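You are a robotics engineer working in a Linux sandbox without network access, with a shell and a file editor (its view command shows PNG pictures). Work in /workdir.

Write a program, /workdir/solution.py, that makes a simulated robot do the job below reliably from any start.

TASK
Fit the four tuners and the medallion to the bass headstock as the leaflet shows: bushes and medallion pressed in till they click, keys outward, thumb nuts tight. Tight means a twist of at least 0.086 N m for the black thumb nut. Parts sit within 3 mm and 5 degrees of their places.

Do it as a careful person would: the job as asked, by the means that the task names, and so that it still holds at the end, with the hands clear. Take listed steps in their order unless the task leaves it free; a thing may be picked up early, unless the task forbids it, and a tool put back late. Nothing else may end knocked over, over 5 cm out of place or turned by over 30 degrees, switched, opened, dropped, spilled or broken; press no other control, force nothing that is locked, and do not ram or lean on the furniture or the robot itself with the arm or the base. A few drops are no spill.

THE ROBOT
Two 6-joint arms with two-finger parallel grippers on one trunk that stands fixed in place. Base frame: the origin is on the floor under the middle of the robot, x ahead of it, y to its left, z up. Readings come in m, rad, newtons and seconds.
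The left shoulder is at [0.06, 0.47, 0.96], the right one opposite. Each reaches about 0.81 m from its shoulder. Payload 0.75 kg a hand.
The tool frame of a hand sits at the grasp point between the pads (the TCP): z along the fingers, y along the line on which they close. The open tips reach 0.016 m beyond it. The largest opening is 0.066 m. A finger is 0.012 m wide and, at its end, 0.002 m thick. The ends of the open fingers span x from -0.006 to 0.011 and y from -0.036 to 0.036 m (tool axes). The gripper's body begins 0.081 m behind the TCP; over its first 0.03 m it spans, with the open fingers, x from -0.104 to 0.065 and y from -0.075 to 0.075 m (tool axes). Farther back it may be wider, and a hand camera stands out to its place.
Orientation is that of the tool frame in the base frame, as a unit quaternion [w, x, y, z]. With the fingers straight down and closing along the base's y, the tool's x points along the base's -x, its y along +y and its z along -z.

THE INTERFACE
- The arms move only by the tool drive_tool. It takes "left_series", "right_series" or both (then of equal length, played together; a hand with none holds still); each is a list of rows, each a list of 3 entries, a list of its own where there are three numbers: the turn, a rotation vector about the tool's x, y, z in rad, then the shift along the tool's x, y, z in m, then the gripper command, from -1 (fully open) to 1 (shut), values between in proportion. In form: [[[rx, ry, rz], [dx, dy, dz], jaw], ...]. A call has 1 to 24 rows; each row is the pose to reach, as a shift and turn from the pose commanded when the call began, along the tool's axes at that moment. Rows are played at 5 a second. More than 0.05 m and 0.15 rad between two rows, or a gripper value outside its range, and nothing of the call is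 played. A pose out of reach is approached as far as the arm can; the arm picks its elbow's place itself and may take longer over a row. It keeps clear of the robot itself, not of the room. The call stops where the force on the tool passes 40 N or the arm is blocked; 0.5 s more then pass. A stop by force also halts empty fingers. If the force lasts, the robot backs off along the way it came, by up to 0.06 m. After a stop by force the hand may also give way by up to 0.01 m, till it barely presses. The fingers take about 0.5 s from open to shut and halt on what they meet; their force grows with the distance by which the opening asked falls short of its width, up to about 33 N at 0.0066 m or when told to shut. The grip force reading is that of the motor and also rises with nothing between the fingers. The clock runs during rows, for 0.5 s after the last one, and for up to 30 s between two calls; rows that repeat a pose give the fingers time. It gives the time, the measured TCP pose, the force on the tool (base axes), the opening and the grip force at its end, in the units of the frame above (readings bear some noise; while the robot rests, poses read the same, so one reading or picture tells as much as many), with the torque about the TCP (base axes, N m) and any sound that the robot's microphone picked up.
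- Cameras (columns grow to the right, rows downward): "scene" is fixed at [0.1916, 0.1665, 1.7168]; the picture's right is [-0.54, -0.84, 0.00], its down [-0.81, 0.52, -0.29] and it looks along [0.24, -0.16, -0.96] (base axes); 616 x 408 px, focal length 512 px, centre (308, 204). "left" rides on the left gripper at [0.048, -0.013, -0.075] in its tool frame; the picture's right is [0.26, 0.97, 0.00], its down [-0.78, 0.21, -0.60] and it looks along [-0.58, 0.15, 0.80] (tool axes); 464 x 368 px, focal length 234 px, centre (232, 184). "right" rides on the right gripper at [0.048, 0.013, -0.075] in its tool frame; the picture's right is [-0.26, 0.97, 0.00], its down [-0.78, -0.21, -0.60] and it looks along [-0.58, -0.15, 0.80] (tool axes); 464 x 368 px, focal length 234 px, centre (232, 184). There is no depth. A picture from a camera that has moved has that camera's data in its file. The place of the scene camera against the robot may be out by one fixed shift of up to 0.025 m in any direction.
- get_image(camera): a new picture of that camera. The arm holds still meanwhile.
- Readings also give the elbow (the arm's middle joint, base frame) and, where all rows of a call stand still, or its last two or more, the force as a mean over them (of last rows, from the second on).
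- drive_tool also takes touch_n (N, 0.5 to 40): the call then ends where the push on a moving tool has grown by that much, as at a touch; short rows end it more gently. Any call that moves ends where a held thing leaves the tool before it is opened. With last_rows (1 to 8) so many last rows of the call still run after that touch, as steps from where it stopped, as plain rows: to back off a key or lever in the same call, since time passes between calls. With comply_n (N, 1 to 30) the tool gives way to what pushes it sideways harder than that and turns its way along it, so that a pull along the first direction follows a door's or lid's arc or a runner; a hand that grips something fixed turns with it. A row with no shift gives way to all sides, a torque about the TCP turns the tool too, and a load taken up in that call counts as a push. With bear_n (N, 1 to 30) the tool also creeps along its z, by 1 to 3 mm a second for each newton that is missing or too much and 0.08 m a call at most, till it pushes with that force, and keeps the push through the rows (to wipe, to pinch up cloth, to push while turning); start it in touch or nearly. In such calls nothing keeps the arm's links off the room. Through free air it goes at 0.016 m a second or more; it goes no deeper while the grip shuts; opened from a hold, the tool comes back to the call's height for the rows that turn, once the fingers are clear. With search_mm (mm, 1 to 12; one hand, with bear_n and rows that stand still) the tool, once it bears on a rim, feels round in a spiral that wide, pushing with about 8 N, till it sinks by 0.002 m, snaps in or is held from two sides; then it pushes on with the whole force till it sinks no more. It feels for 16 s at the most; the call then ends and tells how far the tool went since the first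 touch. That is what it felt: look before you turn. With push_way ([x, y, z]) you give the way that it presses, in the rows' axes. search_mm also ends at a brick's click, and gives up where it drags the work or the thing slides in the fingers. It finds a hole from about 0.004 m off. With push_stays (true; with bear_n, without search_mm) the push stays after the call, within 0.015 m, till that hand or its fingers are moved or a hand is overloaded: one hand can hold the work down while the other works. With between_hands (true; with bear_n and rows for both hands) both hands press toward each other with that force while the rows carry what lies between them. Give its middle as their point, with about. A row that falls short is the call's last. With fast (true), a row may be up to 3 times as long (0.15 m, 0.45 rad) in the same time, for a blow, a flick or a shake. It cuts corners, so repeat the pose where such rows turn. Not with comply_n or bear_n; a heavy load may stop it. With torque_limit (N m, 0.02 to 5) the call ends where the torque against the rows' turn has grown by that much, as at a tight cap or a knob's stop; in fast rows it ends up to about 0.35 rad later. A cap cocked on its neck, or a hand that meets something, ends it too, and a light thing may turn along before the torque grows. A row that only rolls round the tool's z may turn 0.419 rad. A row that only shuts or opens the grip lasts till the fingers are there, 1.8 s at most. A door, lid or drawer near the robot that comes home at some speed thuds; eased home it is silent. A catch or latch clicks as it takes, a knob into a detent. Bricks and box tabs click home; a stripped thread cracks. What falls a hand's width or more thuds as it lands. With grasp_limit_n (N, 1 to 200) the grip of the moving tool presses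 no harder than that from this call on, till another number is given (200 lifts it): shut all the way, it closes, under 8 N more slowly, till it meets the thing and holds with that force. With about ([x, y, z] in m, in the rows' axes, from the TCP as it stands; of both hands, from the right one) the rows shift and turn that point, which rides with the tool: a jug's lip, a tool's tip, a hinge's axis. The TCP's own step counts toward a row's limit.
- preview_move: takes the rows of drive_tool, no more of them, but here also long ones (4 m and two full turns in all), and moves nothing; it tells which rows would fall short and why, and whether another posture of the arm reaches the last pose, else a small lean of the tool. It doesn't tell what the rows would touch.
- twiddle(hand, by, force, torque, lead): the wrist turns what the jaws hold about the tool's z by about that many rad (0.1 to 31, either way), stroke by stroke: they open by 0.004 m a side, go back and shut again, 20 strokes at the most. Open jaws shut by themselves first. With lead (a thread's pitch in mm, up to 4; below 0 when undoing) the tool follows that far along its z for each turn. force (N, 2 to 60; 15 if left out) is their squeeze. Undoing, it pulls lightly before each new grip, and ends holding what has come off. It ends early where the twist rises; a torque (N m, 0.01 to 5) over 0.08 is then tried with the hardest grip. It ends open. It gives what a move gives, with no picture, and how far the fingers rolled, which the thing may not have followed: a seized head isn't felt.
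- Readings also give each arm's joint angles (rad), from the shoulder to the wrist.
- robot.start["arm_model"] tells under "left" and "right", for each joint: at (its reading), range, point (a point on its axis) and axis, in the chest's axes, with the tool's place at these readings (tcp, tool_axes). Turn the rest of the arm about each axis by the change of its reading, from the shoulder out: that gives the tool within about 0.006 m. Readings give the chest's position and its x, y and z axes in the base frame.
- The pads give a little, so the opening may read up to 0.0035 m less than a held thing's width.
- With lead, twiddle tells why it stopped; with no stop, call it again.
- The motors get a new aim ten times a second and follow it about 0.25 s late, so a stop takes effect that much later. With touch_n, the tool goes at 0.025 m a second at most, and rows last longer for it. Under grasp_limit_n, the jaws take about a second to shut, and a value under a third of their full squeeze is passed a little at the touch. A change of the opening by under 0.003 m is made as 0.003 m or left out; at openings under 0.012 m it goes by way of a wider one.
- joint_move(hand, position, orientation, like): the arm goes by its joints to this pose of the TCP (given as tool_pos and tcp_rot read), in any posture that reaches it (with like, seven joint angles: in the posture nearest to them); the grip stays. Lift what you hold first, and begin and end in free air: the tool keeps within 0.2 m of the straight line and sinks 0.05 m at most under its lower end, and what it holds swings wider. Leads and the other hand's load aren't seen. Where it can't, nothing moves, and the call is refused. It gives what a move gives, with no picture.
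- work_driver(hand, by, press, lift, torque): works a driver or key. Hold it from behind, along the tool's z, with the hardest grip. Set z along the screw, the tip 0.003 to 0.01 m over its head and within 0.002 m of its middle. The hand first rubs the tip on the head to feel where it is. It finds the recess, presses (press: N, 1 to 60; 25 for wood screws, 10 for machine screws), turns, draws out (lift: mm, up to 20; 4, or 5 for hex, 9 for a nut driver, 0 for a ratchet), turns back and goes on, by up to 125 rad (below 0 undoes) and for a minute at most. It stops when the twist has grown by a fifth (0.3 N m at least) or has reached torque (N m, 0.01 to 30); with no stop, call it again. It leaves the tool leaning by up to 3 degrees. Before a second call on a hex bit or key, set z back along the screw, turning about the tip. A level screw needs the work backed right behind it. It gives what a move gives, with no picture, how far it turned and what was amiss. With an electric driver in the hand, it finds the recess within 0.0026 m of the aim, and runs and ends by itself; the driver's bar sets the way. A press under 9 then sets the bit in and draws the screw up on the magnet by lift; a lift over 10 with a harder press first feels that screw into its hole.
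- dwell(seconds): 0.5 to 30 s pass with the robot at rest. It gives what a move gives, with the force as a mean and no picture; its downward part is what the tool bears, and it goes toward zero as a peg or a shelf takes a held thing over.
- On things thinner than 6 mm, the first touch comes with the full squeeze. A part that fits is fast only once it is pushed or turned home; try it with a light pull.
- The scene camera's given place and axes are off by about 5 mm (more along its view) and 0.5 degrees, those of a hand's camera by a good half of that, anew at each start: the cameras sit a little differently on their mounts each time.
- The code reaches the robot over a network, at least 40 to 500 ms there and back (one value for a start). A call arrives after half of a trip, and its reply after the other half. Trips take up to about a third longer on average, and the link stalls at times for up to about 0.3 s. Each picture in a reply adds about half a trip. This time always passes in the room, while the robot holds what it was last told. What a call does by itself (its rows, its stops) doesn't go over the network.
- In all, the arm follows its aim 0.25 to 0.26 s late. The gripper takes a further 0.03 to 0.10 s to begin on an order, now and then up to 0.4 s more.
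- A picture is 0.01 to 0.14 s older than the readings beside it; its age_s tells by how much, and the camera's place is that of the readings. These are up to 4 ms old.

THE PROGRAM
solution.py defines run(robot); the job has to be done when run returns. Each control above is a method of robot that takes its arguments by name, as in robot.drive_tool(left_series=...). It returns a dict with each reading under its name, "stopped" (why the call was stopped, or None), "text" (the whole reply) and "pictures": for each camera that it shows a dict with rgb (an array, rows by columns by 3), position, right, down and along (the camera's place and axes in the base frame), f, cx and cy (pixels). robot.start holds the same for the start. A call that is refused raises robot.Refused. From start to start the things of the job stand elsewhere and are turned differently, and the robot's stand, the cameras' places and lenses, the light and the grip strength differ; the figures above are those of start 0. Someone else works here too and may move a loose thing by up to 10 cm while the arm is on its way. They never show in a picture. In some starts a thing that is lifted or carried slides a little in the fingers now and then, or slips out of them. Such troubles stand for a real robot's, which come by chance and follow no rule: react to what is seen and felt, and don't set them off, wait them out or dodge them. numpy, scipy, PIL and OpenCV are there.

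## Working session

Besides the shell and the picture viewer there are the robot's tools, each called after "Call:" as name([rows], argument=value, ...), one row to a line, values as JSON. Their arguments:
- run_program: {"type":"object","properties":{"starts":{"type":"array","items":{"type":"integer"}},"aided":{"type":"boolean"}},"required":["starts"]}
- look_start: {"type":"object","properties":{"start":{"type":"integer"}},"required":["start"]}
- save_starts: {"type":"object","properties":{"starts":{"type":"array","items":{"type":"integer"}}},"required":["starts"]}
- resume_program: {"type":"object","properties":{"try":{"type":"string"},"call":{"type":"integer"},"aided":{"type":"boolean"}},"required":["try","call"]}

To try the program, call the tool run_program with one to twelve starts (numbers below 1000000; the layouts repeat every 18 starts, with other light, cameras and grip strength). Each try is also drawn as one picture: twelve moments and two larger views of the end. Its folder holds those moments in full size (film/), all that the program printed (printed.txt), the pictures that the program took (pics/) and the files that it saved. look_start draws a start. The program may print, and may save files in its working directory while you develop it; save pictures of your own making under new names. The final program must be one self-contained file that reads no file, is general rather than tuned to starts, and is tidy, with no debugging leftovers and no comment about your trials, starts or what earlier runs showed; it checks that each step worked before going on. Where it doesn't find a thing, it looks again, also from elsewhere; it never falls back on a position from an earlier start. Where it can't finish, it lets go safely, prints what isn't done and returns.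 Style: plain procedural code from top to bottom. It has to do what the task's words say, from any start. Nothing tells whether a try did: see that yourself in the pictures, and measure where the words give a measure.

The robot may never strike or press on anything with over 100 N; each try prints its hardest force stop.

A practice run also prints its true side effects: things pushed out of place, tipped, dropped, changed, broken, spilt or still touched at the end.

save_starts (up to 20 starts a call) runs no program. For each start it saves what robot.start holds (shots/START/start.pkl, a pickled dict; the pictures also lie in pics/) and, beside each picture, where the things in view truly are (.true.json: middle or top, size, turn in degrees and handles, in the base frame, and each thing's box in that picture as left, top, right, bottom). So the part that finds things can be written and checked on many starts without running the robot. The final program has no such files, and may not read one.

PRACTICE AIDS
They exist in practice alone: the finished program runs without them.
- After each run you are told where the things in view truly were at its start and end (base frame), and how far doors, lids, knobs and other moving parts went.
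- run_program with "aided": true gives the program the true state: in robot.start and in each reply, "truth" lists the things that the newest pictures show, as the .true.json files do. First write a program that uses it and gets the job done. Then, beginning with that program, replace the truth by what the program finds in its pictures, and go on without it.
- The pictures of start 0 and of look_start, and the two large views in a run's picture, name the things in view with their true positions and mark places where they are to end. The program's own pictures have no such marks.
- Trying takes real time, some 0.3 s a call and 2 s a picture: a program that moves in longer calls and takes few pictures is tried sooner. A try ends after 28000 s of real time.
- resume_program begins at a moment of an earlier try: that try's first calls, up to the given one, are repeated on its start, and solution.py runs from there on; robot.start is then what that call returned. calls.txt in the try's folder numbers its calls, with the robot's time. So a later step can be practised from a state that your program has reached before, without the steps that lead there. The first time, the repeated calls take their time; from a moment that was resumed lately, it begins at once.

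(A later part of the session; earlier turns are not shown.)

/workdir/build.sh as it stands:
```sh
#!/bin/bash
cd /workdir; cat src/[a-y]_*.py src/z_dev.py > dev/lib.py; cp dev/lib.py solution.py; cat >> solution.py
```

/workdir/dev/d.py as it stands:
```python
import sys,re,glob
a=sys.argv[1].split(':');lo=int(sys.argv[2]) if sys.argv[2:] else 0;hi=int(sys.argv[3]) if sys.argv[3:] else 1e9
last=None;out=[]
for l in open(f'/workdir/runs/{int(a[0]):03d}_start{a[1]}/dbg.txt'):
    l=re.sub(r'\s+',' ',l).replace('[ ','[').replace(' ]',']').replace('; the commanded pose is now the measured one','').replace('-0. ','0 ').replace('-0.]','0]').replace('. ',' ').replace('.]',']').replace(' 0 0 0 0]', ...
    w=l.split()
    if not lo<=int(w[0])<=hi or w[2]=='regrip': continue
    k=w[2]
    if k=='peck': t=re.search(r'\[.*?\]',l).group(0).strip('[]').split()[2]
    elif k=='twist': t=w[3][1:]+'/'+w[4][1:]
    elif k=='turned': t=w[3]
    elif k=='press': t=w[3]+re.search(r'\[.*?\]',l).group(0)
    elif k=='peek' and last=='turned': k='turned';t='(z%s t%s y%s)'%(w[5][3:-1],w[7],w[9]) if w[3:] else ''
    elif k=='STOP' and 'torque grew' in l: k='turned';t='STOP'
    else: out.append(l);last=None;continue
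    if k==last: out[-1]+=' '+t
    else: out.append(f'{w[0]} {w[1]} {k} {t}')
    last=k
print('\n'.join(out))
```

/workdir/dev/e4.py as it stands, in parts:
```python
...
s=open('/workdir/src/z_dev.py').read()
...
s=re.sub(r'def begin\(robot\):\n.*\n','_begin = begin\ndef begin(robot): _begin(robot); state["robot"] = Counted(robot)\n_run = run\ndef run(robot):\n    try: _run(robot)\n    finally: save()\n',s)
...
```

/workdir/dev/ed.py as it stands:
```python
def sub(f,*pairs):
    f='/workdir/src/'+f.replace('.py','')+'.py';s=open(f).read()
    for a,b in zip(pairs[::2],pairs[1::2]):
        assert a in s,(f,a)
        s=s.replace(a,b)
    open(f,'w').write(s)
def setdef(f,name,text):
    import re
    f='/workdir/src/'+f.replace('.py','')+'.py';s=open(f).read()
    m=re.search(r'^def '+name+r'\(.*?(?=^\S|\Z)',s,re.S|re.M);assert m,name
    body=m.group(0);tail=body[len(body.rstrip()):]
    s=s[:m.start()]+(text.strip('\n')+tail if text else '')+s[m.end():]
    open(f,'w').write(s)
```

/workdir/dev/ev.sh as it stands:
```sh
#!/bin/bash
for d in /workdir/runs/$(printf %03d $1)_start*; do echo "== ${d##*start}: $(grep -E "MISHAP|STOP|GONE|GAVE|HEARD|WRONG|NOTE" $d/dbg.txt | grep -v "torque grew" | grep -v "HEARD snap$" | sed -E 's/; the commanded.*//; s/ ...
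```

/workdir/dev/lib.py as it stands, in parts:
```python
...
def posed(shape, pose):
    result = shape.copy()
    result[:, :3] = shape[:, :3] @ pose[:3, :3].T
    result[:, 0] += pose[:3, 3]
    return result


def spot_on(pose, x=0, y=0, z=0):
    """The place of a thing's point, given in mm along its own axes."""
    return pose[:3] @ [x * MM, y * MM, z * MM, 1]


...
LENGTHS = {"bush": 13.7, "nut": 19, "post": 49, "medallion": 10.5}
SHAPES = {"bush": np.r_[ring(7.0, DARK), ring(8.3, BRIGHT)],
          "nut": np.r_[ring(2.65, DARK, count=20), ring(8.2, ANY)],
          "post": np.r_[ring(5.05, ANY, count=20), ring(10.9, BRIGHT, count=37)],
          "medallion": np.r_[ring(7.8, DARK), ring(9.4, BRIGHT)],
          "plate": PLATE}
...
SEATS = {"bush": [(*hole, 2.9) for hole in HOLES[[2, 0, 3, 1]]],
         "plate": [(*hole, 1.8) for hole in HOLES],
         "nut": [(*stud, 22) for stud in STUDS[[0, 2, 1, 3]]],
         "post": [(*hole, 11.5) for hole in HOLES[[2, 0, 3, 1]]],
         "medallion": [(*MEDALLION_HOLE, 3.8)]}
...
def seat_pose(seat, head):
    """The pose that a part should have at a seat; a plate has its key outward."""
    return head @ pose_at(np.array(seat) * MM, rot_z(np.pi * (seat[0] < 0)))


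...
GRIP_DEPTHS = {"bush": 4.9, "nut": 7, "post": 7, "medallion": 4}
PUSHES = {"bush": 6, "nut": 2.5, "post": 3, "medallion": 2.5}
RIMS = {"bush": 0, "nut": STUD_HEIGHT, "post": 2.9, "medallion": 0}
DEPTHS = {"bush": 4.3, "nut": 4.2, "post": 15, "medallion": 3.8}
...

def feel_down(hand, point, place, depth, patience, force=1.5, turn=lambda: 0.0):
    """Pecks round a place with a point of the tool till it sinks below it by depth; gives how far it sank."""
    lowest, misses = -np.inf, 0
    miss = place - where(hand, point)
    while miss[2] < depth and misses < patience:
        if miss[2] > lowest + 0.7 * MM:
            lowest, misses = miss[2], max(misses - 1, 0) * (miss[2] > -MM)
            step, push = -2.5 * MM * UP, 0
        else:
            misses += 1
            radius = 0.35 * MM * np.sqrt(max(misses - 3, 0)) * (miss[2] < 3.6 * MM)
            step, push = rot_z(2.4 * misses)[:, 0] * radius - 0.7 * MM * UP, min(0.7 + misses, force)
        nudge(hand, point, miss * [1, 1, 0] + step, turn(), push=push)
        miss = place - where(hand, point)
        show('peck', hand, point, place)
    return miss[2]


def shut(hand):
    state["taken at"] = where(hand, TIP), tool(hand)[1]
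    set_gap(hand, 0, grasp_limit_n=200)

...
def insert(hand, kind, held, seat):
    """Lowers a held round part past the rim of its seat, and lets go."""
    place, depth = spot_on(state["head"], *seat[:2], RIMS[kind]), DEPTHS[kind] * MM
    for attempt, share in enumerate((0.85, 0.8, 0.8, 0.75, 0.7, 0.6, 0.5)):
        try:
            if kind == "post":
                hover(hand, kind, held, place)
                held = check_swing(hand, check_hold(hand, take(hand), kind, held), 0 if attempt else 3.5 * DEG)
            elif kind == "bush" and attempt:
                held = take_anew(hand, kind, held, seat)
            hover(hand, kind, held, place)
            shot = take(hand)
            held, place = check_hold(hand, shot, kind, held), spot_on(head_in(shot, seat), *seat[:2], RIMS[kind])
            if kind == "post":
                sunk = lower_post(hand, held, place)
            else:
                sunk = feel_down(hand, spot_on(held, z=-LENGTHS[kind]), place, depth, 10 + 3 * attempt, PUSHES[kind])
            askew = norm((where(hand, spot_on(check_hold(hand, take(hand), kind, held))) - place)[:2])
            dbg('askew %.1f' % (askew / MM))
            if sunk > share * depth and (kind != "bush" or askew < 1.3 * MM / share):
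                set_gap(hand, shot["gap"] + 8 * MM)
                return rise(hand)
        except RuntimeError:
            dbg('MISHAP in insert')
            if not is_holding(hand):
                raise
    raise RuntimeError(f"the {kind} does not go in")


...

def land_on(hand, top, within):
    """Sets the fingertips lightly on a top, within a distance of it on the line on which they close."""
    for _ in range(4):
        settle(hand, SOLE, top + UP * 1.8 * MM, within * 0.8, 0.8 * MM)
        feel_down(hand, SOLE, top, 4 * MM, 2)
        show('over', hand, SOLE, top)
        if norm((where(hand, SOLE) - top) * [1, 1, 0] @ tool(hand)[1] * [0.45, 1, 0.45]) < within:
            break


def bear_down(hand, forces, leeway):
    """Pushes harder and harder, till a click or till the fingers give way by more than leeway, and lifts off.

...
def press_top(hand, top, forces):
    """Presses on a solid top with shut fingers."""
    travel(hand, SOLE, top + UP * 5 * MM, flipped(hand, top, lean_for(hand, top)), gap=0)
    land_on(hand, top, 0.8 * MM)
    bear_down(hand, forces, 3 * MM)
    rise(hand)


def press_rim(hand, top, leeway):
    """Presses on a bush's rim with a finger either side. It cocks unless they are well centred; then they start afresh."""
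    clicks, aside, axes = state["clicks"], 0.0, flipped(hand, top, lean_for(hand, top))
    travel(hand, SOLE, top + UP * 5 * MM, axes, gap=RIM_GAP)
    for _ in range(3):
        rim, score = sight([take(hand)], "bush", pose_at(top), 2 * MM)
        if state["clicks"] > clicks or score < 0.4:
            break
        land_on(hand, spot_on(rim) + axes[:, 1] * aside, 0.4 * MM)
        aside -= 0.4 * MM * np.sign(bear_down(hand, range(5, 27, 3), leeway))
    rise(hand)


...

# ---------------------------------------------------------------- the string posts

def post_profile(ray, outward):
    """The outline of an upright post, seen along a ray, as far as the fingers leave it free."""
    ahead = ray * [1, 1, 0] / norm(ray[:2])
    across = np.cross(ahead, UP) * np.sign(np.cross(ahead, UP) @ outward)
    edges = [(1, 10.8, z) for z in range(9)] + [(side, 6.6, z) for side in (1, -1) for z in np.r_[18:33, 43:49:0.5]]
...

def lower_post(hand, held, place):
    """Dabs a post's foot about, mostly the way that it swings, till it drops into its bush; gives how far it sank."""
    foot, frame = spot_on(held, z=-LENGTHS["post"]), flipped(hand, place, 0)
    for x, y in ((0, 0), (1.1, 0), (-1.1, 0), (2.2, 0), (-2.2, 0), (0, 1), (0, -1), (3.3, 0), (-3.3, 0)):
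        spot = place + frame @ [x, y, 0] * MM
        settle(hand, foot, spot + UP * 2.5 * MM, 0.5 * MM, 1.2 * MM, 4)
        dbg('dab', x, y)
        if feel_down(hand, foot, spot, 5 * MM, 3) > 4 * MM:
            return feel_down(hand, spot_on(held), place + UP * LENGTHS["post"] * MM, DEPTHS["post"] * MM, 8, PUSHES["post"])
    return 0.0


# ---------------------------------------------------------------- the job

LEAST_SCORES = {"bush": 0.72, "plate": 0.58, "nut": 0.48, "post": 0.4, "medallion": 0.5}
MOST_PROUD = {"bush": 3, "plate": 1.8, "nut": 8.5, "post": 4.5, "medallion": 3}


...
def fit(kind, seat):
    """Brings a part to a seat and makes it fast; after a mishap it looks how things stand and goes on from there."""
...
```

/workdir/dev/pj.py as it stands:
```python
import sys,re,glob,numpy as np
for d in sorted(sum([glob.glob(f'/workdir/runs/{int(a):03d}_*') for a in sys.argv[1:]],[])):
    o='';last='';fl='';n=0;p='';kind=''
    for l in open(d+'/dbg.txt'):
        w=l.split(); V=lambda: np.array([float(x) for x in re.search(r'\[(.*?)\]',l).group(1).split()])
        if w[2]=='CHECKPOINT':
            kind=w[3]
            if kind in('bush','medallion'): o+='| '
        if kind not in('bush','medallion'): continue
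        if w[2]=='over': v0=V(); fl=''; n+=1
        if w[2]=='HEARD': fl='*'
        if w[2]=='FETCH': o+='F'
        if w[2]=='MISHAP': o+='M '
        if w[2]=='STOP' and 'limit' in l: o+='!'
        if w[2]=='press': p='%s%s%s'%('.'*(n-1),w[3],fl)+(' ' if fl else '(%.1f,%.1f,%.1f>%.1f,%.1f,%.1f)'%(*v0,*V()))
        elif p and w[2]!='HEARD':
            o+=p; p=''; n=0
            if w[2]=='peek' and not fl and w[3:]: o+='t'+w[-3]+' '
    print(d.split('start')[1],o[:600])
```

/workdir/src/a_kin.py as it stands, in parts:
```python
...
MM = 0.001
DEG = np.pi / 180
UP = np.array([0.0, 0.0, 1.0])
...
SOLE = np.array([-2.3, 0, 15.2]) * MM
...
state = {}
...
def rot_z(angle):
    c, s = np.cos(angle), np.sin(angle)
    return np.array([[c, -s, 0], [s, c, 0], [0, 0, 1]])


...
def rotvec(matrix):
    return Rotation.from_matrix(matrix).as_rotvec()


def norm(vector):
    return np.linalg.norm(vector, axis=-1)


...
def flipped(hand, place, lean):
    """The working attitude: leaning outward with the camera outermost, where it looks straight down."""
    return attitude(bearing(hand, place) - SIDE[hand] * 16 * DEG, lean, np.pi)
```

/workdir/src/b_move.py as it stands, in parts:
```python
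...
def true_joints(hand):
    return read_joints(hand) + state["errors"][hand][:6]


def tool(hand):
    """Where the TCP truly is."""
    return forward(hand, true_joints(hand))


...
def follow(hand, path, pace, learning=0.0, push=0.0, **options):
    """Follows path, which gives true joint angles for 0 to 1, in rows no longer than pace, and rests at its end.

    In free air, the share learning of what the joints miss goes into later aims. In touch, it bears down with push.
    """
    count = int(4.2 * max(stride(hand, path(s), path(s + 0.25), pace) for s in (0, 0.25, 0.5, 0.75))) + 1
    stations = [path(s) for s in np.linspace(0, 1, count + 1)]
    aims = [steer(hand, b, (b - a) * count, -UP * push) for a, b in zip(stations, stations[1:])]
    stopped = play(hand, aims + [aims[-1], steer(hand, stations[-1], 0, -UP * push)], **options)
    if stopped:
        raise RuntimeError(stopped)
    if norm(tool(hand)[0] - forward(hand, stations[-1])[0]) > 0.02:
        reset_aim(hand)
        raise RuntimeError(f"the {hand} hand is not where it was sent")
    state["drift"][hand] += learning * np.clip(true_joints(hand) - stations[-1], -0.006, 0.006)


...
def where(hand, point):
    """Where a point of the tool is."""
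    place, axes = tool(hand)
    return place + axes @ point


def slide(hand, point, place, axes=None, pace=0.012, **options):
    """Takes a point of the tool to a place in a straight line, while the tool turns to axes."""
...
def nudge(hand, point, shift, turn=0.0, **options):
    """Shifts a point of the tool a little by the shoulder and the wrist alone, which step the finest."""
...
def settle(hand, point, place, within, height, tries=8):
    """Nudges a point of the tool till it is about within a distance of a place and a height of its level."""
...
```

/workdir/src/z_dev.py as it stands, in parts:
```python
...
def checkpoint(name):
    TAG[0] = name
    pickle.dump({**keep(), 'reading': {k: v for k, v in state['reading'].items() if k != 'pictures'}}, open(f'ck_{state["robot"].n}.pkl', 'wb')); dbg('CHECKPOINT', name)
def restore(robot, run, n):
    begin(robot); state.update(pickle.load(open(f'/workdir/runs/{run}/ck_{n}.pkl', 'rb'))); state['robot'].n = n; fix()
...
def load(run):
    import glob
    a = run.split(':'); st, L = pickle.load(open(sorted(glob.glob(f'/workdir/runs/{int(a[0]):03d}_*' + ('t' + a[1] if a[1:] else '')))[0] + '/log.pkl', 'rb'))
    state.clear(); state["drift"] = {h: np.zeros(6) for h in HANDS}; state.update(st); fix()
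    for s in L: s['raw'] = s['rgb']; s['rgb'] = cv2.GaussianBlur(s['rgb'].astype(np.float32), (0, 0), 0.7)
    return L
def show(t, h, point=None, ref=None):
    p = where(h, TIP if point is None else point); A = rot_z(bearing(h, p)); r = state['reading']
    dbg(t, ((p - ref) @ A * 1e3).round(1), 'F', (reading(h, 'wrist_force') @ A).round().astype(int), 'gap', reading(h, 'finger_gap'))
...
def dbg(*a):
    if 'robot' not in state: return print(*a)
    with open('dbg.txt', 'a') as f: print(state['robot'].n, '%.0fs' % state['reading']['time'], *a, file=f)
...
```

Call:
run_program(starts=[1,10,16,24,25,28], aided=true)

```text
start 1: the program ran to its end; ended at 462 s after 377 calls; force stops 0; side effects: none; picture: runs/059_start1/film.png
truly, at the start (base frame, m): tuner plate middle [0.461, 0.142, 0.746], turned -88.0 degrees; geared string post middle [0.441, -0.069, 0.769], turned -90.0 degrees; tuner plate middle [0.433, 0.295, 0.746], turned -68.0 degrees; geared string post middle [0.441, -0.123, 0.769], turned -90.0 degrees; tuner plate middle [0.568, 0.176, 0.746], turned -80.0 degrees; geared string post middle [0.441, -0.177, 0.769], turned -90.0 degrees; tuner plate middle [0.571, 0.329, 0.746], turned -76.0 degrees; geared string post middle [0.441, -0.231, 0.769], turned -90.0 degrees; brass bush middle [0.361, 0.18, 0.757], turned -91.0 degrees; black thumb nut middle [0.361, -0.07, 0.766], turned -90.0 degrees; brass bush middle [0.361, 0.13, 0.757], turned -90.0 degrees; black thumb nut middle [0.361, -0.12, 0.766], turned -90.0 degrees; brass bush middle [0.35, 0.097, 0.757], turned -88.0 degrees; black thumb nut middle [0.361, -0.17, 0.766], turned -90.0 degrees; brass bush middle [0.361, 0.03, 0.757], turned -90.0 degrees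; black thumb nut middle [0.361, -0.22, 0.766], turned -90.0 degrees
truly, at the end (base frame, m): tuner plate middle [0.461, 0.142, 0.746], turned -88.0 degrees; geared string post middle [0.441, -0.069, 0.769], turned -90.0 degrees; tuner plate middle [0.433, 0.295, 0.746], turned -68.0 degrees; tuner plate middle [0.568, 0.176, 0.746], turned -80.0 degrees; tuner plate middle [0.571, 0.329, 0.746], turned -76.0 degrees; geared string post middle [0.441, -0.231, 0.769], turned -90.0 degrees; brass bush middle [0.512, 0.108, 0.78], turned -80.0 degrees; black thumb nut middle [0.361, -0.07, 0.766], turned -90.0 degrees; black thumb nut middle [0.361, -0.12, 0.766], turned -90.0 degrees; brass bush middle [0.512, 0.038, 0.78], turned -82.0 degrees; black thumb nut middle [0.361, -0.17, 0.766], turned -90.0 degrees; brass bush middle [0.554, 0.018, 0.78], turned -76.0 degrees; black thumb nut middle [0.361, -0.22, 0.766], turned -90.0 degrees; tuner leaflet middle [0.726, 0.055, 0.873], turned -90.0 degrees

start 10: the program ran to its end; ended at 526 s after 435 calls; force stops 0; side effects: none; picture: runs/059_start10/film.png
truly, at the start (base frame, m): tuner plate middle [0.452, 0.125, 0.746], turned -86.0 degrees; geared string post middle [0.441, -0.069, 0.769], turned -90.0 degrees; tuner plate middle [0.443, 0.311, 0.746], turned -107.0 degrees; geared string post middle [0.441, -0.123, 0.769], turned -90.0 degrees; tuner plate middle [0.557, 0.202, 0.746], turned -80.0 degrees; geared string post middle [0.441, -0.177, 0.769], turned -90.0 degrees; tuner plate middle [0.583, 0.346, 0.746], turned -77.0 degrees; geared string post middle [0.441, -0.231, 0.769], turned -90.0 degrees; brass bush middle [0.361, 0.18, 0.757], turned -90.0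 degrees; black thumb nut middle [0.361, -0.07, 0.766], turned -90.0 degrees; brass bush middle [0.361, 0.129, 0.757], turned -86.0 degrees; black thumb nut middle [0.361, -0.12, 0.766], turned -90.0 degrees; brass bush middle [0.361, 0.08, 0.757], turned -90.0 degrees; black thumb nut middle [0.361, -0.17, 0.766], turned -90.0 degrees; brass bush middle [0.354, 0.045, 0.757], turned -94.0 degrees; black thumb nut middle [0.361, -0.22, 0.766], turned -90.0 degrees
truly, at the end (base frame, m): tuner plate middle [0.452, 0.125, 0.746], turned -86.0 degrees; geared string post middle [0.441, -0.069, 0.769], turned -90.0 degrees; tuner plate middle [0.443, 0.311, 0.746], turned -107.0 degrees; geared string post middle [0.441, -0.123, 0.769], turned -90.0 degrees; tuner plate middle [0.557, 0.202, 0.746], turned -80.0 degrees; geared string post middle [0.441, -0.177, 0.769], turned -90.0 degrees; tuner plate middle [0.583, 0.346, 0.746], turned -77.0 degrees; geared string post middle [0.441, -0.231, 0.769], turned -90.0 degrees; brass bush middle [0.512, 0.108, 0.78], turned -85.0 degrees; black thumb nut middle [0.361, -0.07, 0.766], turned -90.0 degrees; brass bush middle [0.554, 0.088, 0.78], turned -73.0 degrees; black thumb nut middle [0.361, -0.12, 0.766], turned -90.0 degrees; brass bush middle [0.512, 0.038, 0.78], turned -91.0 degrees; black thumb nut middle [0.361, -0.17, 0.766], turned -90.0 degrees; brass bush middle [0.554, 0.018, 0.78], turned -91.0 degrees; black thumb nut middle [0.361, -0.22, 0.766], turned -90.0 degrees

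start 16: the program ran to its end; ended at 380 s after 321 calls; force stops 0; side effects: none; picture: runs/059_start16/film.png
truly, at the start (base frame, m): tuner plate middle [0.45, 0.182, 0.746], turned -67.0 degrees; geared string post middle [0.441, -0.069, 0.769], turned -90.0 degrees; tuner plate middle [0.414, 0.327, 0.746], turned -74.0 degrees; geared string post middle [0.441, -0.123, 0.769], turned -90.0 degrees; tuner plate middle [0.579, 0.196, 0.746], turned -77.0 degrees; geared string post middle [0.441, -0.177, 0.769], turned -90.0 degrees; tuner plate middle [0.579, 0.319, 0.746], turned -84.0 degrees; geared string post middle [0.441, -0.231, 0.769], turned -90.0 degrees; brass bush middle [0.354, 0.166, 0.757], turned -99.0 degrees; black thumb nut middle [0.361, -0.07, 0.766], turned -90.0 degrees; brass bush middle [0.361, 0.13, 0.757], turned -90.0 degrees; black thumb nut middle [0.361, -0.12, 0.766], turned -90.0 degrees; brass bush middle [0.361, 0.08, 0.757], turned -90.0 degrees; black thumb nut middle [0.361, -0.17, 0.766], turned -90.0 degrees; brass bush middle [0.368, 0.015, 0.757], turned -90.0 degrees; black thumb nut middle [0.361, -0.22, 0.766], turned -90.0 degrees
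truly, at the end (base frame, m): tuner plate middle [0.45, 0.182, 0.746], turned -67.0 degrees; geared string post middle [0.441, -0.069, 0.769], turned -90.0 degrees; tuner plate middle [0.414, 0.327, 0.746], turned -74.0 degrees; tuner plate middle [0.579, 0.196, 0.746], turned -77.0 degrees; geared string post middle [0.441, -0.177, 0.769], turned -90.0 degrees; tuner plate middle [0.579, 0.319, 0.746], turned -84.0 degrees; geared string post middle [0.441, -0.231, 0.769], turned -90.0 degrees; brass bush middle [0.512, 0.108, 0.78], turned -93.0 degrees; black thumb nut middle [0.361, -0.07, 0.766], turned -90.0 degrees; black thumb nut middle [0.361, -0.12, 0.766], turned -90.0 degrees; brass bush middle [0.512, 0.038, 0.78], turned -81.0 degrees; black thumb nut middle [0.361, -0.17, 0.766], turned -90.0 degrees; brass bush middle [0.554, 0.018, 0.78], turned -75.0 degrees; black thumb nut middle [0.361, -0.22, 0.766], turned -90.0 degrees; tuner leaflet middle [0.747, 0.065, 0.873], turned -89.0 degrees

start 24: the program ran to its end; ended at 413 s after 314 calls; force stops 0; side effects: none; picture: runs/059_start24/film.png
truly, at the start (base frame, m): tuner plate middle [0.462, 0.142, 0.746], turned -95.0 degrees; geared string post middle [0.441, -0.069, 0.769], turned -90.0 degrees; tuner plate middle [0.449, 0.309, 0.746], turned -96.0 degrees; geared string post middle [0.441, -0.123, 0.769], turned -90.0 degrees; tuner plate middle [0.578, 0.178, 0.746], turned -77.0 degrees; geared string post middle [0.441, -0.177, 0.769], turned -90.0 degrees; tuner plate middle [0.561, 0.315, 0.746], turned -62.0 degrees; geared string post middle [0.441, -0.231, 0.769], turned -90.0 degrees; brass bush middle [0.352, 0.163, 0.757], turned -88.0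 degrees; black thumb nut middle [0.361, -0.07, 0.766], turned -90.0 degrees; brass bush middle [0.362, 0.129, 0.757], turned -84.0 degrees; black thumb nut middle [0.361, -0.12, 0.766], turned -90.0 degrees; brass bush middle [0.361, 0.08, 0.757], turned -90.0 degrees; black thumb nut middle [0.361, -0.17, 0.766], turned -90.0 degrees; brass bush middle [0.361, 0.03, 0.757], turned -90.0 degrees; black thumb nut middle [0.361, -0.22, 0.766], turned -90.0 degrees
truly, at the end (base frame, m): tuner plate middle [0.462, 0.142, 0.746], turned -95.0 degrees; geared string post middle [0.441, -0.069, 0.769], turned -90.0 degrees; geared string post middle [0.441, -0.123, 0.769], turned -90.0 degrees; geared string post middle [0.441, -0.177, 0.769], turned -90.0 degrees; geared string post middle [0.441, -0.231, 0.769], turned -90.0 degrees; brass bush middle [0.512, 0.108, 0.78], turned -84.0 degrees; black thumb nut middle [0.361, -0.07, 0.766], turned -90.0 degrees; black thumb nut middle [0.361, -0.12, 0.766], turned -90.0 degrees; brass bush middle [0.512, 0.038, 0.78], turned -85.0 degrees; black thumb nut middle [0.361, -0.17, 0.766], turned -90.0 degrees; brass bush middle [0.554, 0.018, 0.78], turned -80.0 degrees; black thumb nut middle [0.361, -0.22, 0.766], turned -90.0 degrees; round blue medallion middle [0.361, -0.02, 0.757], turned -90.0 degrees; tuner leaflet middle [0.748, 0.059, 0.873], turned -89.0 degrees

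start 25: the program ran to its end; ended at 427 s after 314 calls; force stops 0; side effects: none; picture: runs/059_start25/film.png
truly, at the start (base frame, m): tuner plate middle [0.465, 0.181, 0.746], turned -120.0 degrees; geared string post middle [0.441, -0.069, 0.769], turned -90.0 degrees; tuner plate middle [0.447, 0.325, 0.746], turned -121.0 degrees; geared string post middle [0.441, -0.123, 0.769], turned -90.0 degrees; tuner plate middle [0.573, 0.219, 0.746], turned -92.0 degrees; geared string post middle [0.441, -0.177, 0.769], turned -90.0 degrees; tuner plate middle [0.607, 0.351, 0.746], turned -84.0 degrees; geared string post middle [0.441, -0.231, 0.769], turned -90.0 degrees; brass bush middle [0.352, 0.193, 0.757], turned -78.0 degrees; black thumb nut middle [0.361, -0.07, 0.766], turned -90.0 degrees; brass bush middle [0.368, 0.143, 0.757], turned -92.0 degrees; black thumb nut middle [0.361, -0.12, 0.766], turned -90.0 degrees; brass bush middle [0.361, 0.08, 0.757], turned -90.0 degrees; black thumb nut middle [0.361, -0.17, 0.766], turned -90.0 degrees; brass bush middle [0.361, 0.03, 0.757], turned -90.0 degrees; black thumb nut middle [0.361, -0.22, 0.766], turned -90.0 degrees
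truly, at the end (base frame, m): tuner plate middle [0.462, 0.081, 0.746], turned -121.0 degrees; geared string post middle [0.441, -0.069, 0.769], turned -90.0 degrees; tuner plate middle [0.447, 0.325, 0.746], turned -121.0 degrees; geared string post middle [0.441, -0.177, 0.769], turned -90.0 degrees; geared string post middle [0.441, -0.231, 0.769], turned -90.0 degrees; brass bush middle [0.512, 0.108, 0.78], turned -77.0 degrees; black thumb nut middle [0.361, -0.07, 0.766], turned -90.0 degrees; black thumb nut middle [0.361, -0.12, 0.766], turned -90.0 degrees; brass bush middle [0.512, 0.038, 0.78], turned -87.0 degrees; black thumb nut middle [0.361, -0.17, 0.766], turned -90.0 degrees; brass bush middle [0.554, 0.018, 0.78], turned -79.0 degrees; black thumb nut middle [0.361, -0.22, 0.766], turned -90.0 degrees; round blue medallion middle [0.361, -0.02, 0.757], turned -90.0 degrees; tuner leaflet middle [0.738, 0.046, 0.873], turned -87.0 degrees

start 28: the program ran to its end; ended at 423 s after 352 calls; force stops 0; side effects: none; picture: runs/059_start28/film.png
truly, at the start (base frame, m): tuner plate middle [0.452, 0.125, 0.746], turned -86.0 degrees; geared string post middle [0.441, -0.069, 0.769], turned -90.0 degrees; tuner plate middle [0.443, 0.311, 0.746], turned -107.0 degrees; geared string post middle [0.441, -0.123, 0.769], turned -90.0 degrees; tuner plate middle [0.557, 0.202, 0.746], turned -80.0 degrees; geared string post middle [0.441, -0.177, 0.769], turned -90.0 degrees; tuner plate middle [0.583, 0.346, 0.746], turned -77.0 degrees; geared string post middle [0.441, -0.231, 0.769], turned -90.0 degrees; brass bush middle [0.361, 0.18, 0.757], turned -90.0 degrees; black thumb nut middle [0.361, -0.07, 0.766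], turned -90.0 degrees; brass bush middle [0.361, 0.129, 0.757], turned -86.0 degrees; black thumb nut middle [0.361, -0.12, 0.766], turned -90.0 degrees; brass bush middle [0.361, 0.08, 0.757], turned -90.0 degrees; black thumb nut middle [0.361, -0.17, 0.766], turned -90.0 degrees; brass bush middle [0.354, 0.045, 0.757], turned -94.0 degrees; black thumb nut middle [0.361, -0.22, 0.766], turned -90.0 degrees
truly, at the end (base frame, m): tuner plate middle [0.452, 0.125, 0.746], turned -86.0 degrees; geared string post middle [0.441, -0.069, 0.769], turned -90.0 degrees; geared string post middle [0.441, -0.123, 0.769], turned -90.0 degrees; geared string post middle [0.441, -0.177, 0.769], turned -90.0 degrees; geared string post middle [0.441, -0.231, 0.769], turned -90.0 degrees; brass bush middle [0.512, 0.108, 0.78], turned -79.0 degrees; black thumb nut middle [0.361, -0.07, 0.766], turned -90.0 degrees; black thumb nut middle [0.361, -0.12, 0.766], turned -90.0 degrees; brass bush middle [0.512, 0.038, 0.78], turned -83.0 degrees; black thumb nut middle [0.361, -0.17, 0.766], turned -90.0 degrees; brass bush middle [0.554, 0.018, 0.78], turned -85.0 degrees; black thumb nut middle [0.361, -0.22, 0.766], turned -90.0 degrees; round blue medallion middle [0.361, -0.02, 0.757], turned -90.0 degrees; tuner leaflet middle [0.74, 0.048, 0.873], turned -92.0 degrees
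```

```bash
cd /workdir && python dev/pj.py 59; dev/ev.sh 59
```

```text
1 | F.8(0.3,0.1,1.0>0.2,0.3,-0.9)t0 17* | F5(0.2,0.0,1.4>0.9,-0.3,-0.8)t1 ...8(-0.5,0.3,1.3>0.7,-0.1,-1.0)t2 ..8* | F20* | F.11* 
10 | F11* | F17* | F...5(-1.8,-0.4,0.4>-0.8,-1.3,-3.1)t5 5(-0.0,0.3,1.4>-0.9,0.2,-1.7)t1 ...20(-0.2,1.4,-1.9>-0.1,0.7,-0.4)t5 14* | F.5* 
16 | F11* | F..20* | F...14* | F8* 
24 | F8* | F5(-0.4,0.4,1.5>-0.1,0.4,-1.1)t0 11* | F.11* | F.17* 
25 | F14* | F11* | F..8* | F.11* 
28 | F.5(-0.6,-0.1,0.6>-0.2,-0.7,-0.3)t0 14* | F.8* | F8(-0.5,-0.1,0.6>0.4,-0.7,-1.7)t5 5(-0.4,-0.2,0.7>-0.1,-0.7,-1.1)t4 14* | F17* 
== 1: 
== 10: 
== 16: 
== 24: 
== 25: 
== 28: 
```

```bash
cd /workdir/dev && cat > /tmp/e.py <<'E'
from ed import *
setdef('g_bush', 'land_on', '''
def land_on(hand, top, within):
    """Sets the fingertips lightly on a top; tells whether within a distance of it, on the line on which they close."""
    for _ in range(4):
        settle(hand, SOLE, top + UP * 2.2 * MM, within * 0.8, 0.8 * MM)
        feel_down(hand, SOLE, top, 4 * MM, 2)
        show('over', hand, SOLE, top)
        if norm((where(hand, SOLE) - top) * [1, 1, 0] @ tool(hand)[1] * [0.45, 1, 0.45]) < within:
            return True
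        slide(hand, SOLE, where(hand, SOLE) + UP * 3 * MM)
    return False
''')
sub('g_bush', '''    land_on(hand, top, 0.8 * MM)
    bear_down(hand, forces, 3 * MM)
''', '''    if land_on(hand, top, 0.9 * MM):
        bear_down(hand, forces, 3 * MM)
''', '''        land_on(hand, spot_on(rim) + axes[:, 1] * aside, 0.4 * MM)
        aside -= ''', '''        if land_on(hand, spot_on(rim) + axes[:, 1] * aside, 0.45 * MM):
            aside -= ''')
E
PYTHONPATH=. python /tmp/e.py; cd ..; cat > dev/pd.py <<'E'
import sys,re,glob,numpy as np
for d in sorted(sum([glob.glob(f'/workdir/runs/{int(a):03d}_*') for a in sys.argv[1:]],[])):
    o='';kind='';n=0
    for l in open(d+'/dbg.txt'):
        w=l.split()
        if w[2]=='CHECKPOINT':
            kind=w[3]
            if kind=='post': o+='\n   '
        if kind!='post': continue
        if w[2]=='FETCH': o+=w[4][0]+w[6]+': '
        if w[2]=='swing': o+='sw%s/%s '%(re.search(r'\[(.*?)\]',l).group(1).split()[2], w[-3] if 'truth' in l else '')
        if w[2]=='dab': n+=1; dab=w[3:]
        if w[2]=='peck': z=re.search(r'\[(.*?)\]',l).group(1).split()[2]
        if w[2]=='askew': o+='%d dabs (%s) z%s; '%(n,','.join(dab),z) if n else 'z%s; '%z; n=0
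        if w[2]=='HEARD': o+=w[-1]+' '
    print(d.split('start')[1],o[:700])
E
python dev/pd.py 47 48
```

```text
18 
20 
24 
25 
23 
   l29: sw0.2/1 1 dabs (0,0) z-17.6; 
   l45: sw-1.4/1 1 dabs (0,0) z-15.9; 
   r30: sw-0.6/1 1 dabs (0,0) z-17.3; 
   r35: sw0.6/1 1 dabs (0,0) z-16.5; 
25 
   l27: sw0.2/1 9 dabs (-3.3,0) z-2.6; sw9.8/10 1 dabs (0,0) z-15.1; 
   l42: sw-1./2 pop 9 dabs (-3.3,0) z-11.5; sw-3./11 sw-12.6/13 sw-13./13 15 dabs (2.2,0) z-10.5; sw24.6/47 l49: l49: 
26 
   l25: sw-1./0 1 dabs (0,0) z-15.3; 
   l40: sw-3./1 1 dabs (0,0) z-16.8; 
   r32: sw-0.6/1 1 dabs (0,0) z-15.4; 
   r37: r37: sw1.8/1 1 dabs (0,0) z-17.; 
27 
   l26: sw0.2/1 1 dabs (0,0) z-15.4; 
   l41: sw0.2/3 pop 9 dabs (-3.3,0) z-15.3; snap 
   r31: r31: sw0.2/0 1 dabs (0,0) z-15.1; 
   r36: sw0.6/1 1 dabs (0,0) z-15.1; 
28 
   l26: sw0.6/1 1 dabs (0,0) z-15.7; 
   l40: sw-0.6/1 1 dabs (0,0) z-15.6; 
   r32: sw-0.2/1 1 dabs (0,0) z-18.7; 
   r36: sw-0.6/2 1 dabs (0,0) z-17.2; 
29 
   l26: sw-1.4/1 1 dabs (0,0) z-15.2; 
   l41: sw-1./0 9 dabs (-3.3,0) z-3.2; sw3./4 1 dabs (0,0) z-15.2; 
   r35: sw-0.2/1 1 dabs (0,0) z-16.8; 
   r41: sw1./1 1 dabs (0,0) z-17.4; 
```

```bash
cd /workdir && python dev/d.py 48:25 1480 | grep -vE " (dab|peck) " | cut -c1-150 | tail -42; python - <<'E'
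import pickle,numpy as np
np.set_printoptions(precision=3,suppress=True,linewidth=200)
M=pickle.load(open('/workdir/runs/048_start25/moves.pkl','rb'))
for m in M[-24:-12]: print(m['n'],m['rows'],m['q0'],m['a']-m['q'],m['F'])
print(pickle.load(open('/workdir/runs/048_start25/log.pkl','rb'))[0]['drift'])
E
```

```text
1644 2640s swing [-2.8 3 -13] 0.27 [0.552, 0.106, 0.834] tilt 13 yaw -62.0
1646 2641s hold [1 -1.7 0 0 0 -0.4] 0.37 tilt 1.2 gap 0.0211 [0.553, 0.097, 0.831] tilt 11 yaw -64.0
1646 2641s head [-1.2 0.8 -0.4 0 0 -0.1] 0.62
1686 2705s hold [1.8 -1.8 -0.2 5.7 4.8 9.9] 0.34 tilt 37.0 gap 0.0211 [0.531, 0.093, 0.814] tilt 45 yaw -53.0
1686 2705s askew 28.7
1688 2708s MISHAP in insert
1691 2713s MISHAP in insert
1693 2714s hold [-1.8 0.7 0 -0.1 -0.1 2.9] 0.03 tilt 2.3 gap 0.0211 [0.551, 0.106, 0.831] tilt 32 yaw -66.0
1705 2746s swing [-4 3 24.6] 0.21 [0.547, 0.118, 0.831] tilt 47 yaw -68.0
1707 2748s MISHAP in insert
1707 2748s MISHAP the post does not go in
1709 2751s MISHAP the left hand is not where it was sent
1717 2760s head [0 0.2 0.1 0 0 -0.1] 0.72
1717 2760s sight3 [2.8 1.2 -0.5 0 0 0] 0.39
1717 2760s sight3 [0.1 -0.7 -0.3 0 0 0] 0.93
1717 2760s placed 0.07 [0.512, 0.108, 0.772] tilt 0 yaw -69.0
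1788 2858s sight3 [0 -1.7] 0.7
1788 2858s FETCH post left lean 49
1791 2861s sight1 [-1.2 0.8] 0.75
1800 2876s at [-9.3 11.7 2.5] F [6 1 0] gap 0.034
1802 2878s MISHAP the post is not in the fingers
1811 2888s head [0.2 0.3 -0.2 0 0 0.1] 0.74
1811 2888s sight3 [2.6 0 -0.1 0 0 0] 0.4
1811 2888s sight3 [0.1 -0.5 0.4 0 0 0] 0.91
1811 2888s placed 0.09 [0.512, 0.108, 0.772] tilt 0 yaw -69.0
1882 2987s sight3 [0 -2.2 -0.5 0 0 0] 0.69
1882 2987s FETCH post left lean 49
1885 2990s sight1 [-0.8 0.5] 0.69
1894 3004s at [-15 23.3 8.5] F [0 3 11] gap 0.0338
1896 3005s MISHAP the post is not in the fingers
1899 3009s MISHAP the left hand is not where it was sent
1901 3012s MISHAP the left hand is not where it was sent
1903 3014s MISHAP the left hand is not where it was sent
1905 3017s MISHAP the left hand is not where it was sent
1907 3020s MISHAP the left hand is not where it was sent
1909 3022s MISHAP the left hand is not where it was sent
1911 3025s MISHAP the left hand is not where it was sent
1913 3028s MISHAP the left hand is not where it was sent
1913 3028s GAVE UP a post could not be fitted
1915 3030s MISHAP in persist
1917 3033s MISHAP in persist
1919 3036s MISHAP in persist
1883 4 [-0.93   1.053  0.703 -0.28   0.79  -2.675] [ 0.     0.037 -0.095  0.009  0.02  -0.013] [-9.1 12.2  2. ]
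1884 3 [-0.967  1.199  0.571 -0.467  0.609 -2.513] [-0.001  0.033 -0.084  0.01   0.019 -0.011] [-10.1  13.4   2.1]
1886 5 [-0.965  1.23   0.554 -0.48   0.592 -2.499] [-0.001  0.068 -0.157  0.037  0.054 -0.042] [ 1.9 -3.7  1.3]
1887 4 [-0.965  1.227  0.626 -0.527  0.529 -2.444] [-0.     0.039 -0.117  0.025  0.032 -0.027] [-2.3  3.4  1.4]
1888 6 [-0.968  1.205  0.719 -0.62   0.429 -2.346] [-0.005  0.032 -0.102  0.043  0.028 -0.057] [ 4.1 -4.1 -0.3]
1889 4 [-0.964  1.184  0.796 -0.775  0.335 -2.178] [-0.005  0.035 -0.087  0.055  0.027 -0.064] [  9.4 -10.7   0.9]
1890 3 [-0.963  1.163  0.856 -0.95   0.28  -2.01 ] [-0.006  0.037 -0.072  0.031  0.018 -0.032] [ 7.2 -7.   2.1]
1891 3 [-0.96   1.144  0.9   -1.1    0.246 -1.874] [-0.007  0.036 -0.066  0.058  0.012 -0.055] [ 7.9 -9.2  2.6]
1892 3 [-0.958  1.128  0.935 -1.275  0.225 -1.715] [-0.007  0.036 -0.062  0.066  0.014 -0.066] [ 4.6 -4.8  6.9]
1893 3 [-0.956  1.115  0.966 -1.456  0.208 -1.546] [-0.009  0.036 -0.062  0.084  0.003 -0.079] [ 6.8 -7.9  3.6]
1894 3 [-0.952  1.103  0.996 -1.654  0.208 -1.366] [-0.009  0.037 -0.061  0.066  0.005 -0.064] [ 2.3  1.2 11.1]
1895 1 [-0.949  1.093  1.022 -1.833  0.214 -1.202] [-0.009  0.038 -0.062  0.052  0.005 -0.052] [ 3.2 -1.5  6.5]
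{'left': array([ 0.007, -0.045,  0.026, -0.009,  0.   ,  0.009]), 'right': array([-0.002, -0.001, -0.002,  0.   ,  0.002, -0.   ])}
```

```bash
cd /workdir && python - <<'E'
import pickle,numpy as np,glob
np.set_printoptions(precision=1,suppress=True,linewidth=200)
for d in sorted(glob.glob('/workdir/runs/04[68]_start*')):
    D=np.array([np.r_[s['left'],s['right']] for s in [pickle.load(open(f,'rb'))['drift'] for f in glob.glob(d+'/ck_*.pkl')]])*1e3
    print(d[-11:], D[abs(D).argmax(0),np.arange(12)])
E
grep "CHECKPOINT post" runs/048_start2[579]/dbg.txt
```

```text
046_start17 [ 2.  -3.   8.6 -3.  -5.1  4.9  1.9 -1.9 -2.5 -2.3  3.1  1.8]
046_start18 [ 3.1  3.7 -6.5 -2.4  7.2  3.8  1.3 -2.5 -2.  -1.3  1.7 -2.1]
046_start20 [ 2.3  4.  -9.7  2.2  5.8  3.6  1.5 -1.6 -1.8  4.6  3.  -5.4]
046_start22 [ 2.   2.3 -5.   2.2  5.9  3.8  0.9  1.7 -3.5 -2.2  4.6 -3.1]
046_start23 [ 2.2  2.7 -6.6 -1.7  3.9  2.8 -0.8 -2.2 -1.4  0.7  3.4 -1.7]
046_start24 [ 2.4 -3.3  3.9 -1.9 -3.5  3.6  1.6  2.8 -4.7 -1.1  3.5 -2.9]
046_start25 [-1.9  6.  -8.2  3.4  5.   3.5  1.8 -1.2 -3.3 -2.9  3.3 -1.3]
046_start26 [ 1.5 -3.5  9.7  2.2 -7.   4.1  1.7 -6.7  5.8 -1.8  2.8 -2.1]
048_start23 [ 3.5 -2.6 -4.4  4.6  5.6  4.7  2.   1.6 -4.5 -3.   4.2  2.4]
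048_start25 [ 2.4  3.4 -5.   2.9 -3.7  2.9  1.6 -1.7 -2.8  1.8  2.8 -2.7]
048_start26 [ 1.   3.5 -4.3 -3.1  5.1  4.   0.9  2.9 -3.8  1.8  3.2 -2.4]
048_start27 [ 3.3  9.2  4.7 -7.  -3.8  7.2  2.2  1.3 -3.7 -2.2  3.2 -1.9]
048_start28 [ 3.9  7.4 -6.6 -5.8 -4.5  8.2  0.9 -1.9  3.1 -1.8 -1.7 -2.5]
048_start29 [ 3.8  4.7 -8.2 -3.2  7.8  5.8 -1.7 -3.3  4.8 -3.3  3.7 -3.2]
runs/048_start25/dbg.txt:1162 1883s CHECKPOINT post
runs/048_start25/dbg.txt:1330 2137s CHECKPOINT post
runs/048_start27/dbg.txt:1085 2101s CHECKPOINT post
runs/048_start27/dbg.txt:1139 2199s CHECKPOINT post
runs/048_start27/dbg.txt:1292 2460s CHECKPOINT post
runs/048_start27/dbg.txt:1396 2636s CHECKPOINT post
runs/048_start29/dbg.txt:1181 2302s CHECKPOINT post
runs/048_start29/dbg.txt:1243 2418s CHECKPOINT post
runs/048_start29/dbg.txt:1401 2705s CHECKPOINT post
runs/048_start29/dbg.txt:1460 2815s CHECKPOINT post
```

```bash
cd /workdir/dev && cat > /tmp/e.py <<'E'
from ed import *
sub('b_move', '''    state["drift"][hand] += learning * np.clip(true_joints(hand) - stations[-1], -0.006, 0.006)
''', '''    lesson = learning * np.clip(true_joints(hand) - stations[-1], -0.006, 0.006)
    state["drift"][hand] = np.clip(state["drift"][hand] + lesson, -0.01, 0.01)
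''')
setdef('f_skill', 'feel_down', '''
def feel_down(hand, point, place, depth, patience, force=1.5, turn=lambda: 0.0):
    """Pecks round a place with a point of the tool till it sinks below it by depth; gives how far it sank."""
    lowest, misses, axes = -np.inf, 0, tool(hand)[1]
    miss = place - where(hand, point)
    while miss[2] < depth and norm(rotvec(tool(hand)[1] @ axes.T)[:2]) < 5 * DEG:
        if miss[2] > lowest + 0.7 * MM:
            lowest, misses = miss[2], max(misses - 1, 0) * (miss[2] > -MM)
            step, push = -2.5 * MM * UP, 0
        elif misses < patience:
            misses += 1
            radius = 0.35 * MM * np.sqrt(max(misses - 3, 0)) * (miss[2] < 3.6 * MM)
            step, push = rot_z(2.4 * misses)[:, 0] * radius - 0.7 * MM * UP, min(0.7 + misses, force)
        else:
            break
        nudge(hand, point, miss * [1, 1, 0] + step, turn(), push=push)
        miss = place - where(hand, point)
        show('peck', hand, point, place)
    if norm(rotvec(tool(hand)[1] @ axes.T)[:2]) > 3 * DEG: dbg('NOTE tilted', rotvec(tool(hand)[1] @ axes.T) / DEG)
    return miss[2]
''')
setdef('j_post', 'lower_post', '''
def lower_post(hand, held, place):
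    """Dabs a post's foot about till it drops into its bush, then lowers it upright; gives how far it sank."""
    foot, axes = spot_on(held, z=-LENGTHS["post"]), flipped(hand, place, np.arccos(-held[2, 2]))
    for x, y in DABS:
        spot = place + flipped(hand, place, 0) @ [x, y, 0] * MM
        slide(hand, foot, spot + UP * 4 * MM, axes)
        nudge(hand, foot, spot + UP * 2 * MM - where(hand, foot))
        dbg('dab', x, y)
        if feel_down(hand, foot, spot, 5 * MM, 2) > 4 * MM:
            break
    for depth in np.linspace(7, DEPTHS["post"] + 1, 4):
        if (place - where(hand, foot))[2] > (0.7 * depth - 1) * MM:
            slide(hand, spot_on(held), (place + spot) / 2 + UP * (LENGTHS["post"] - depth) * MM, axes, 0.004)
            show('lower', hand, foot, place)
    return (place - where(hand, foot))[2]
''')
sub('j_post', '''the string posts

''', '''the string posts

DABS = [(0, 0), (-1, 0), (1, 0), (-2, 0), (2, 0)] + [(x, y) for x in (-0.5, 0.5, -1.5, 1.5) for y in (0.9, -0.9)]


''')
sub('f_skill', '"nut": 2.5, "post": 3, ', '"nut": 2.5, ')
E
PYTHONPATH=. python /tmp/e.py; cd ..; grep -n "dbg\|strip" dev/final.py | head; cat > dev/x.py <<'E'

def _run(robot):
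    restore(robot, '048_start25', 1162)
    for seat in SEATS['post']:
        checkpoint('post'); fit('post', seat)
        state["marks"][seat[:2]] = posed(SHAPES['post'], seat_pose(seat, np.eye(4)))
    checkpoint('medallion'); fit('medallion', SEATS['medallion'][0])
E
sed -i "s/if w\[2\]=='peck': z=/if w[2] in('peck','lower'): z=/" dev/pd.py
./build.sh < dev/x.py && python -c "import solution; print(len(solution.DABS))"
```

```text
2:s=''.join(open(f).read().strip('\n')+'\n\n\n' for f in sorted(glob.glob('/workdir/src/[a-y]_*.py')))
3:s=re.sub(r'^ *(dbg|show|peek|checkpoint)\(.*\n|^ *(LOG|TAG)\[.*\n','',s,flags=re.M)
4:s=re.sub(r'\n{4,}','\n\n\n',s).rstrip('\n')+'\n'
13
```

```bash
cd /workdir && sed -i "s#|^ \*(LOG|TAG)#|^ *if .*: dbg\\\\(.*\\\\n|^ *(LOG|TAG)#" dev/final.py && cat dev/final.py
```

```text
import glob,re
s=''.join(open(f).read().strip('\n')+'\n\n\n' for f in sorted(glob.glob('/workdir/src/[a-y]_*.py')))
s=re.sub(r'^ *(dbg|show|peek|checkpoint)\(.*\n|^ *if .*: dbg\(.*\n|^ *(LOG|TAG)\[.*\n','',s,flags=re.M)
s=re.sub(r'\n{4,}','\n\n\n',s).rstrip('\n')+'\n'
open('/workdir/solution.py','w').write(s)
compile(s,'solution.py','exec')
import ast,builtins
t=ast.parse(s); defined=set(dir(builtins))
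used={n.id for n in ast.walk(t) if isinstance(n,ast.Name) and isinstance(n.ctx,ast.Load)}
top=set()
for n in t.body:
    if isinstance(n,ast.FunctionDef): top.add(n.name)
    elif isinstance(n,(ast.Import,ast.ImportFrom)): top|={a.asname or a.name for a in n.names}
    else: top|={m.id for m in ast.walk(n) if isinstance(m,ast.Name) and isinstance(m.ctx,ast.Store)}
for f in t.body:
    if isinstance(f,ast.FunctionDef):
        loc={m.id for m in ast.walk(f) if isinstance(m,ast.Name) and isinstance(m.ctx,ast.Store)}|{m.arg for m in ast.walk(f) if isinstance(m,ast.arg)}|{m.name for m in ast.walk(f) if isinstance(m,(ast.FunctionDef,ast.ExceptHandler))}
        u={m.id for m in ast.walk(f) if isinstance(m,ast.Name) and isinstance(m.ctx,ast.Load)}
        if u-loc-top-defined: print('undefined',f.name,u-loc-top-defined)
        if loc-u-{f.name,'_',None}: print('unused local',f.name,loc-u-{f.name,'_',None})
print('unused',top-used,'lines',s.count('\n'),'long',[i+1 for i,l in enumerate(s.split('\n')) if len(l)>125])
```

Call:
resume_program(try="048_start25", call=1162, aided=true)

```text
start 25: the program ran to its end; ended at 2627 s after 483 calls; force stops 0; side effects: none; picture: runs/060_start25/film.png
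truly, at the start (base frame, m): tuner plate middle [0.465, 0.181, 0.746], turned -120.0 degrees; geared string post middle [0.441, -0.069, 0.769], turned -90.0 degrees; tuner plate middle [0.447, 0.325, 0.746], turned -121.0 degrees; geared string post middle [0.441, -0.123, 0.769], turned -90.0 degrees; tuner plate middle [0.573, 0.219, 0.746], turned -92.0 degrees; geared string post middle [0.441, -0.177, 0.769], turned -90.0 degrees; tuner plate middle [0.607, 0.351, 0.746], turned -84.0 degrees; geared string post middle [0.441, -0.231, 0.769], turned -90.0 degrees; brass bush middle [0.352, 0.193, 0.757], turned -78.0 degrees; black thumb nut middle [0.361, -0.07, 0.766], turned -90.0 degrees; brass bush middle [0.368, 0.143, 0.757], turned -92.0 degrees; black thumb nut middle [0.361, -0.12, 0.766], turned -90.0 degrees; brass bush middle [0.361, 0.08, 0.757], turned -90.0 degrees; black thumb nut middle [0.361, -0.17, 0.766], turned -90.0 degrees; brass bush middle [0.361, 0.03, 0.757], turned -90.0 degrees; black thumb nut middle [0.361, -0.22, 0.766], turned -90.0 degrees
truly, at the end (base frame, m): tuner plate middle [0.579, 0.017, 0.79], turned 90.0 degrees; geared string post middle [0.512, 0.108, 0.772], turned -73.0 degrees; tuner plate middle [0.578, 0.088, 0.79], turned 91.0 degrees; geared string post middle [0.554, 0.088, 0.772], turned -68.0 degrees; tuner plate middle [0.488, 0.038, 0.79], turned -90.0 degrees; geared string post middle [0.512, 0.038, 0.772], turned -81.0 degrees; tuner plate middle [0.488, 0.108, 0.79], turned -90.0 degrees; geared string post middle [0.554, 0.018, 0.772], turned -74.0 degrees; black thumb nut middle [0.554, 0.111, 0.796], turned -73.0 degrees; black thumb nut middle [0.512, 0.085, 0.796], turned -64.0 degrees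; black thumb nut middle [0.554, 0.041, 0.796], turned -76.0 degrees; brass bush middle [0.554, 0.018, 0.78], turned -77.0 degrees; black thumb nut middle [0.512, 0.015, 0.796], turned -94.0 degrees; round blue medallion middle [0.533, -0.024, 0.783], turned -98.0 degrees; tuner leaflet middle [0.738, 0.046, 0.873], turned -87.0 degrees; red jumper middle [0.461, 0.484, 0.748], turned -78.0 degrees
```

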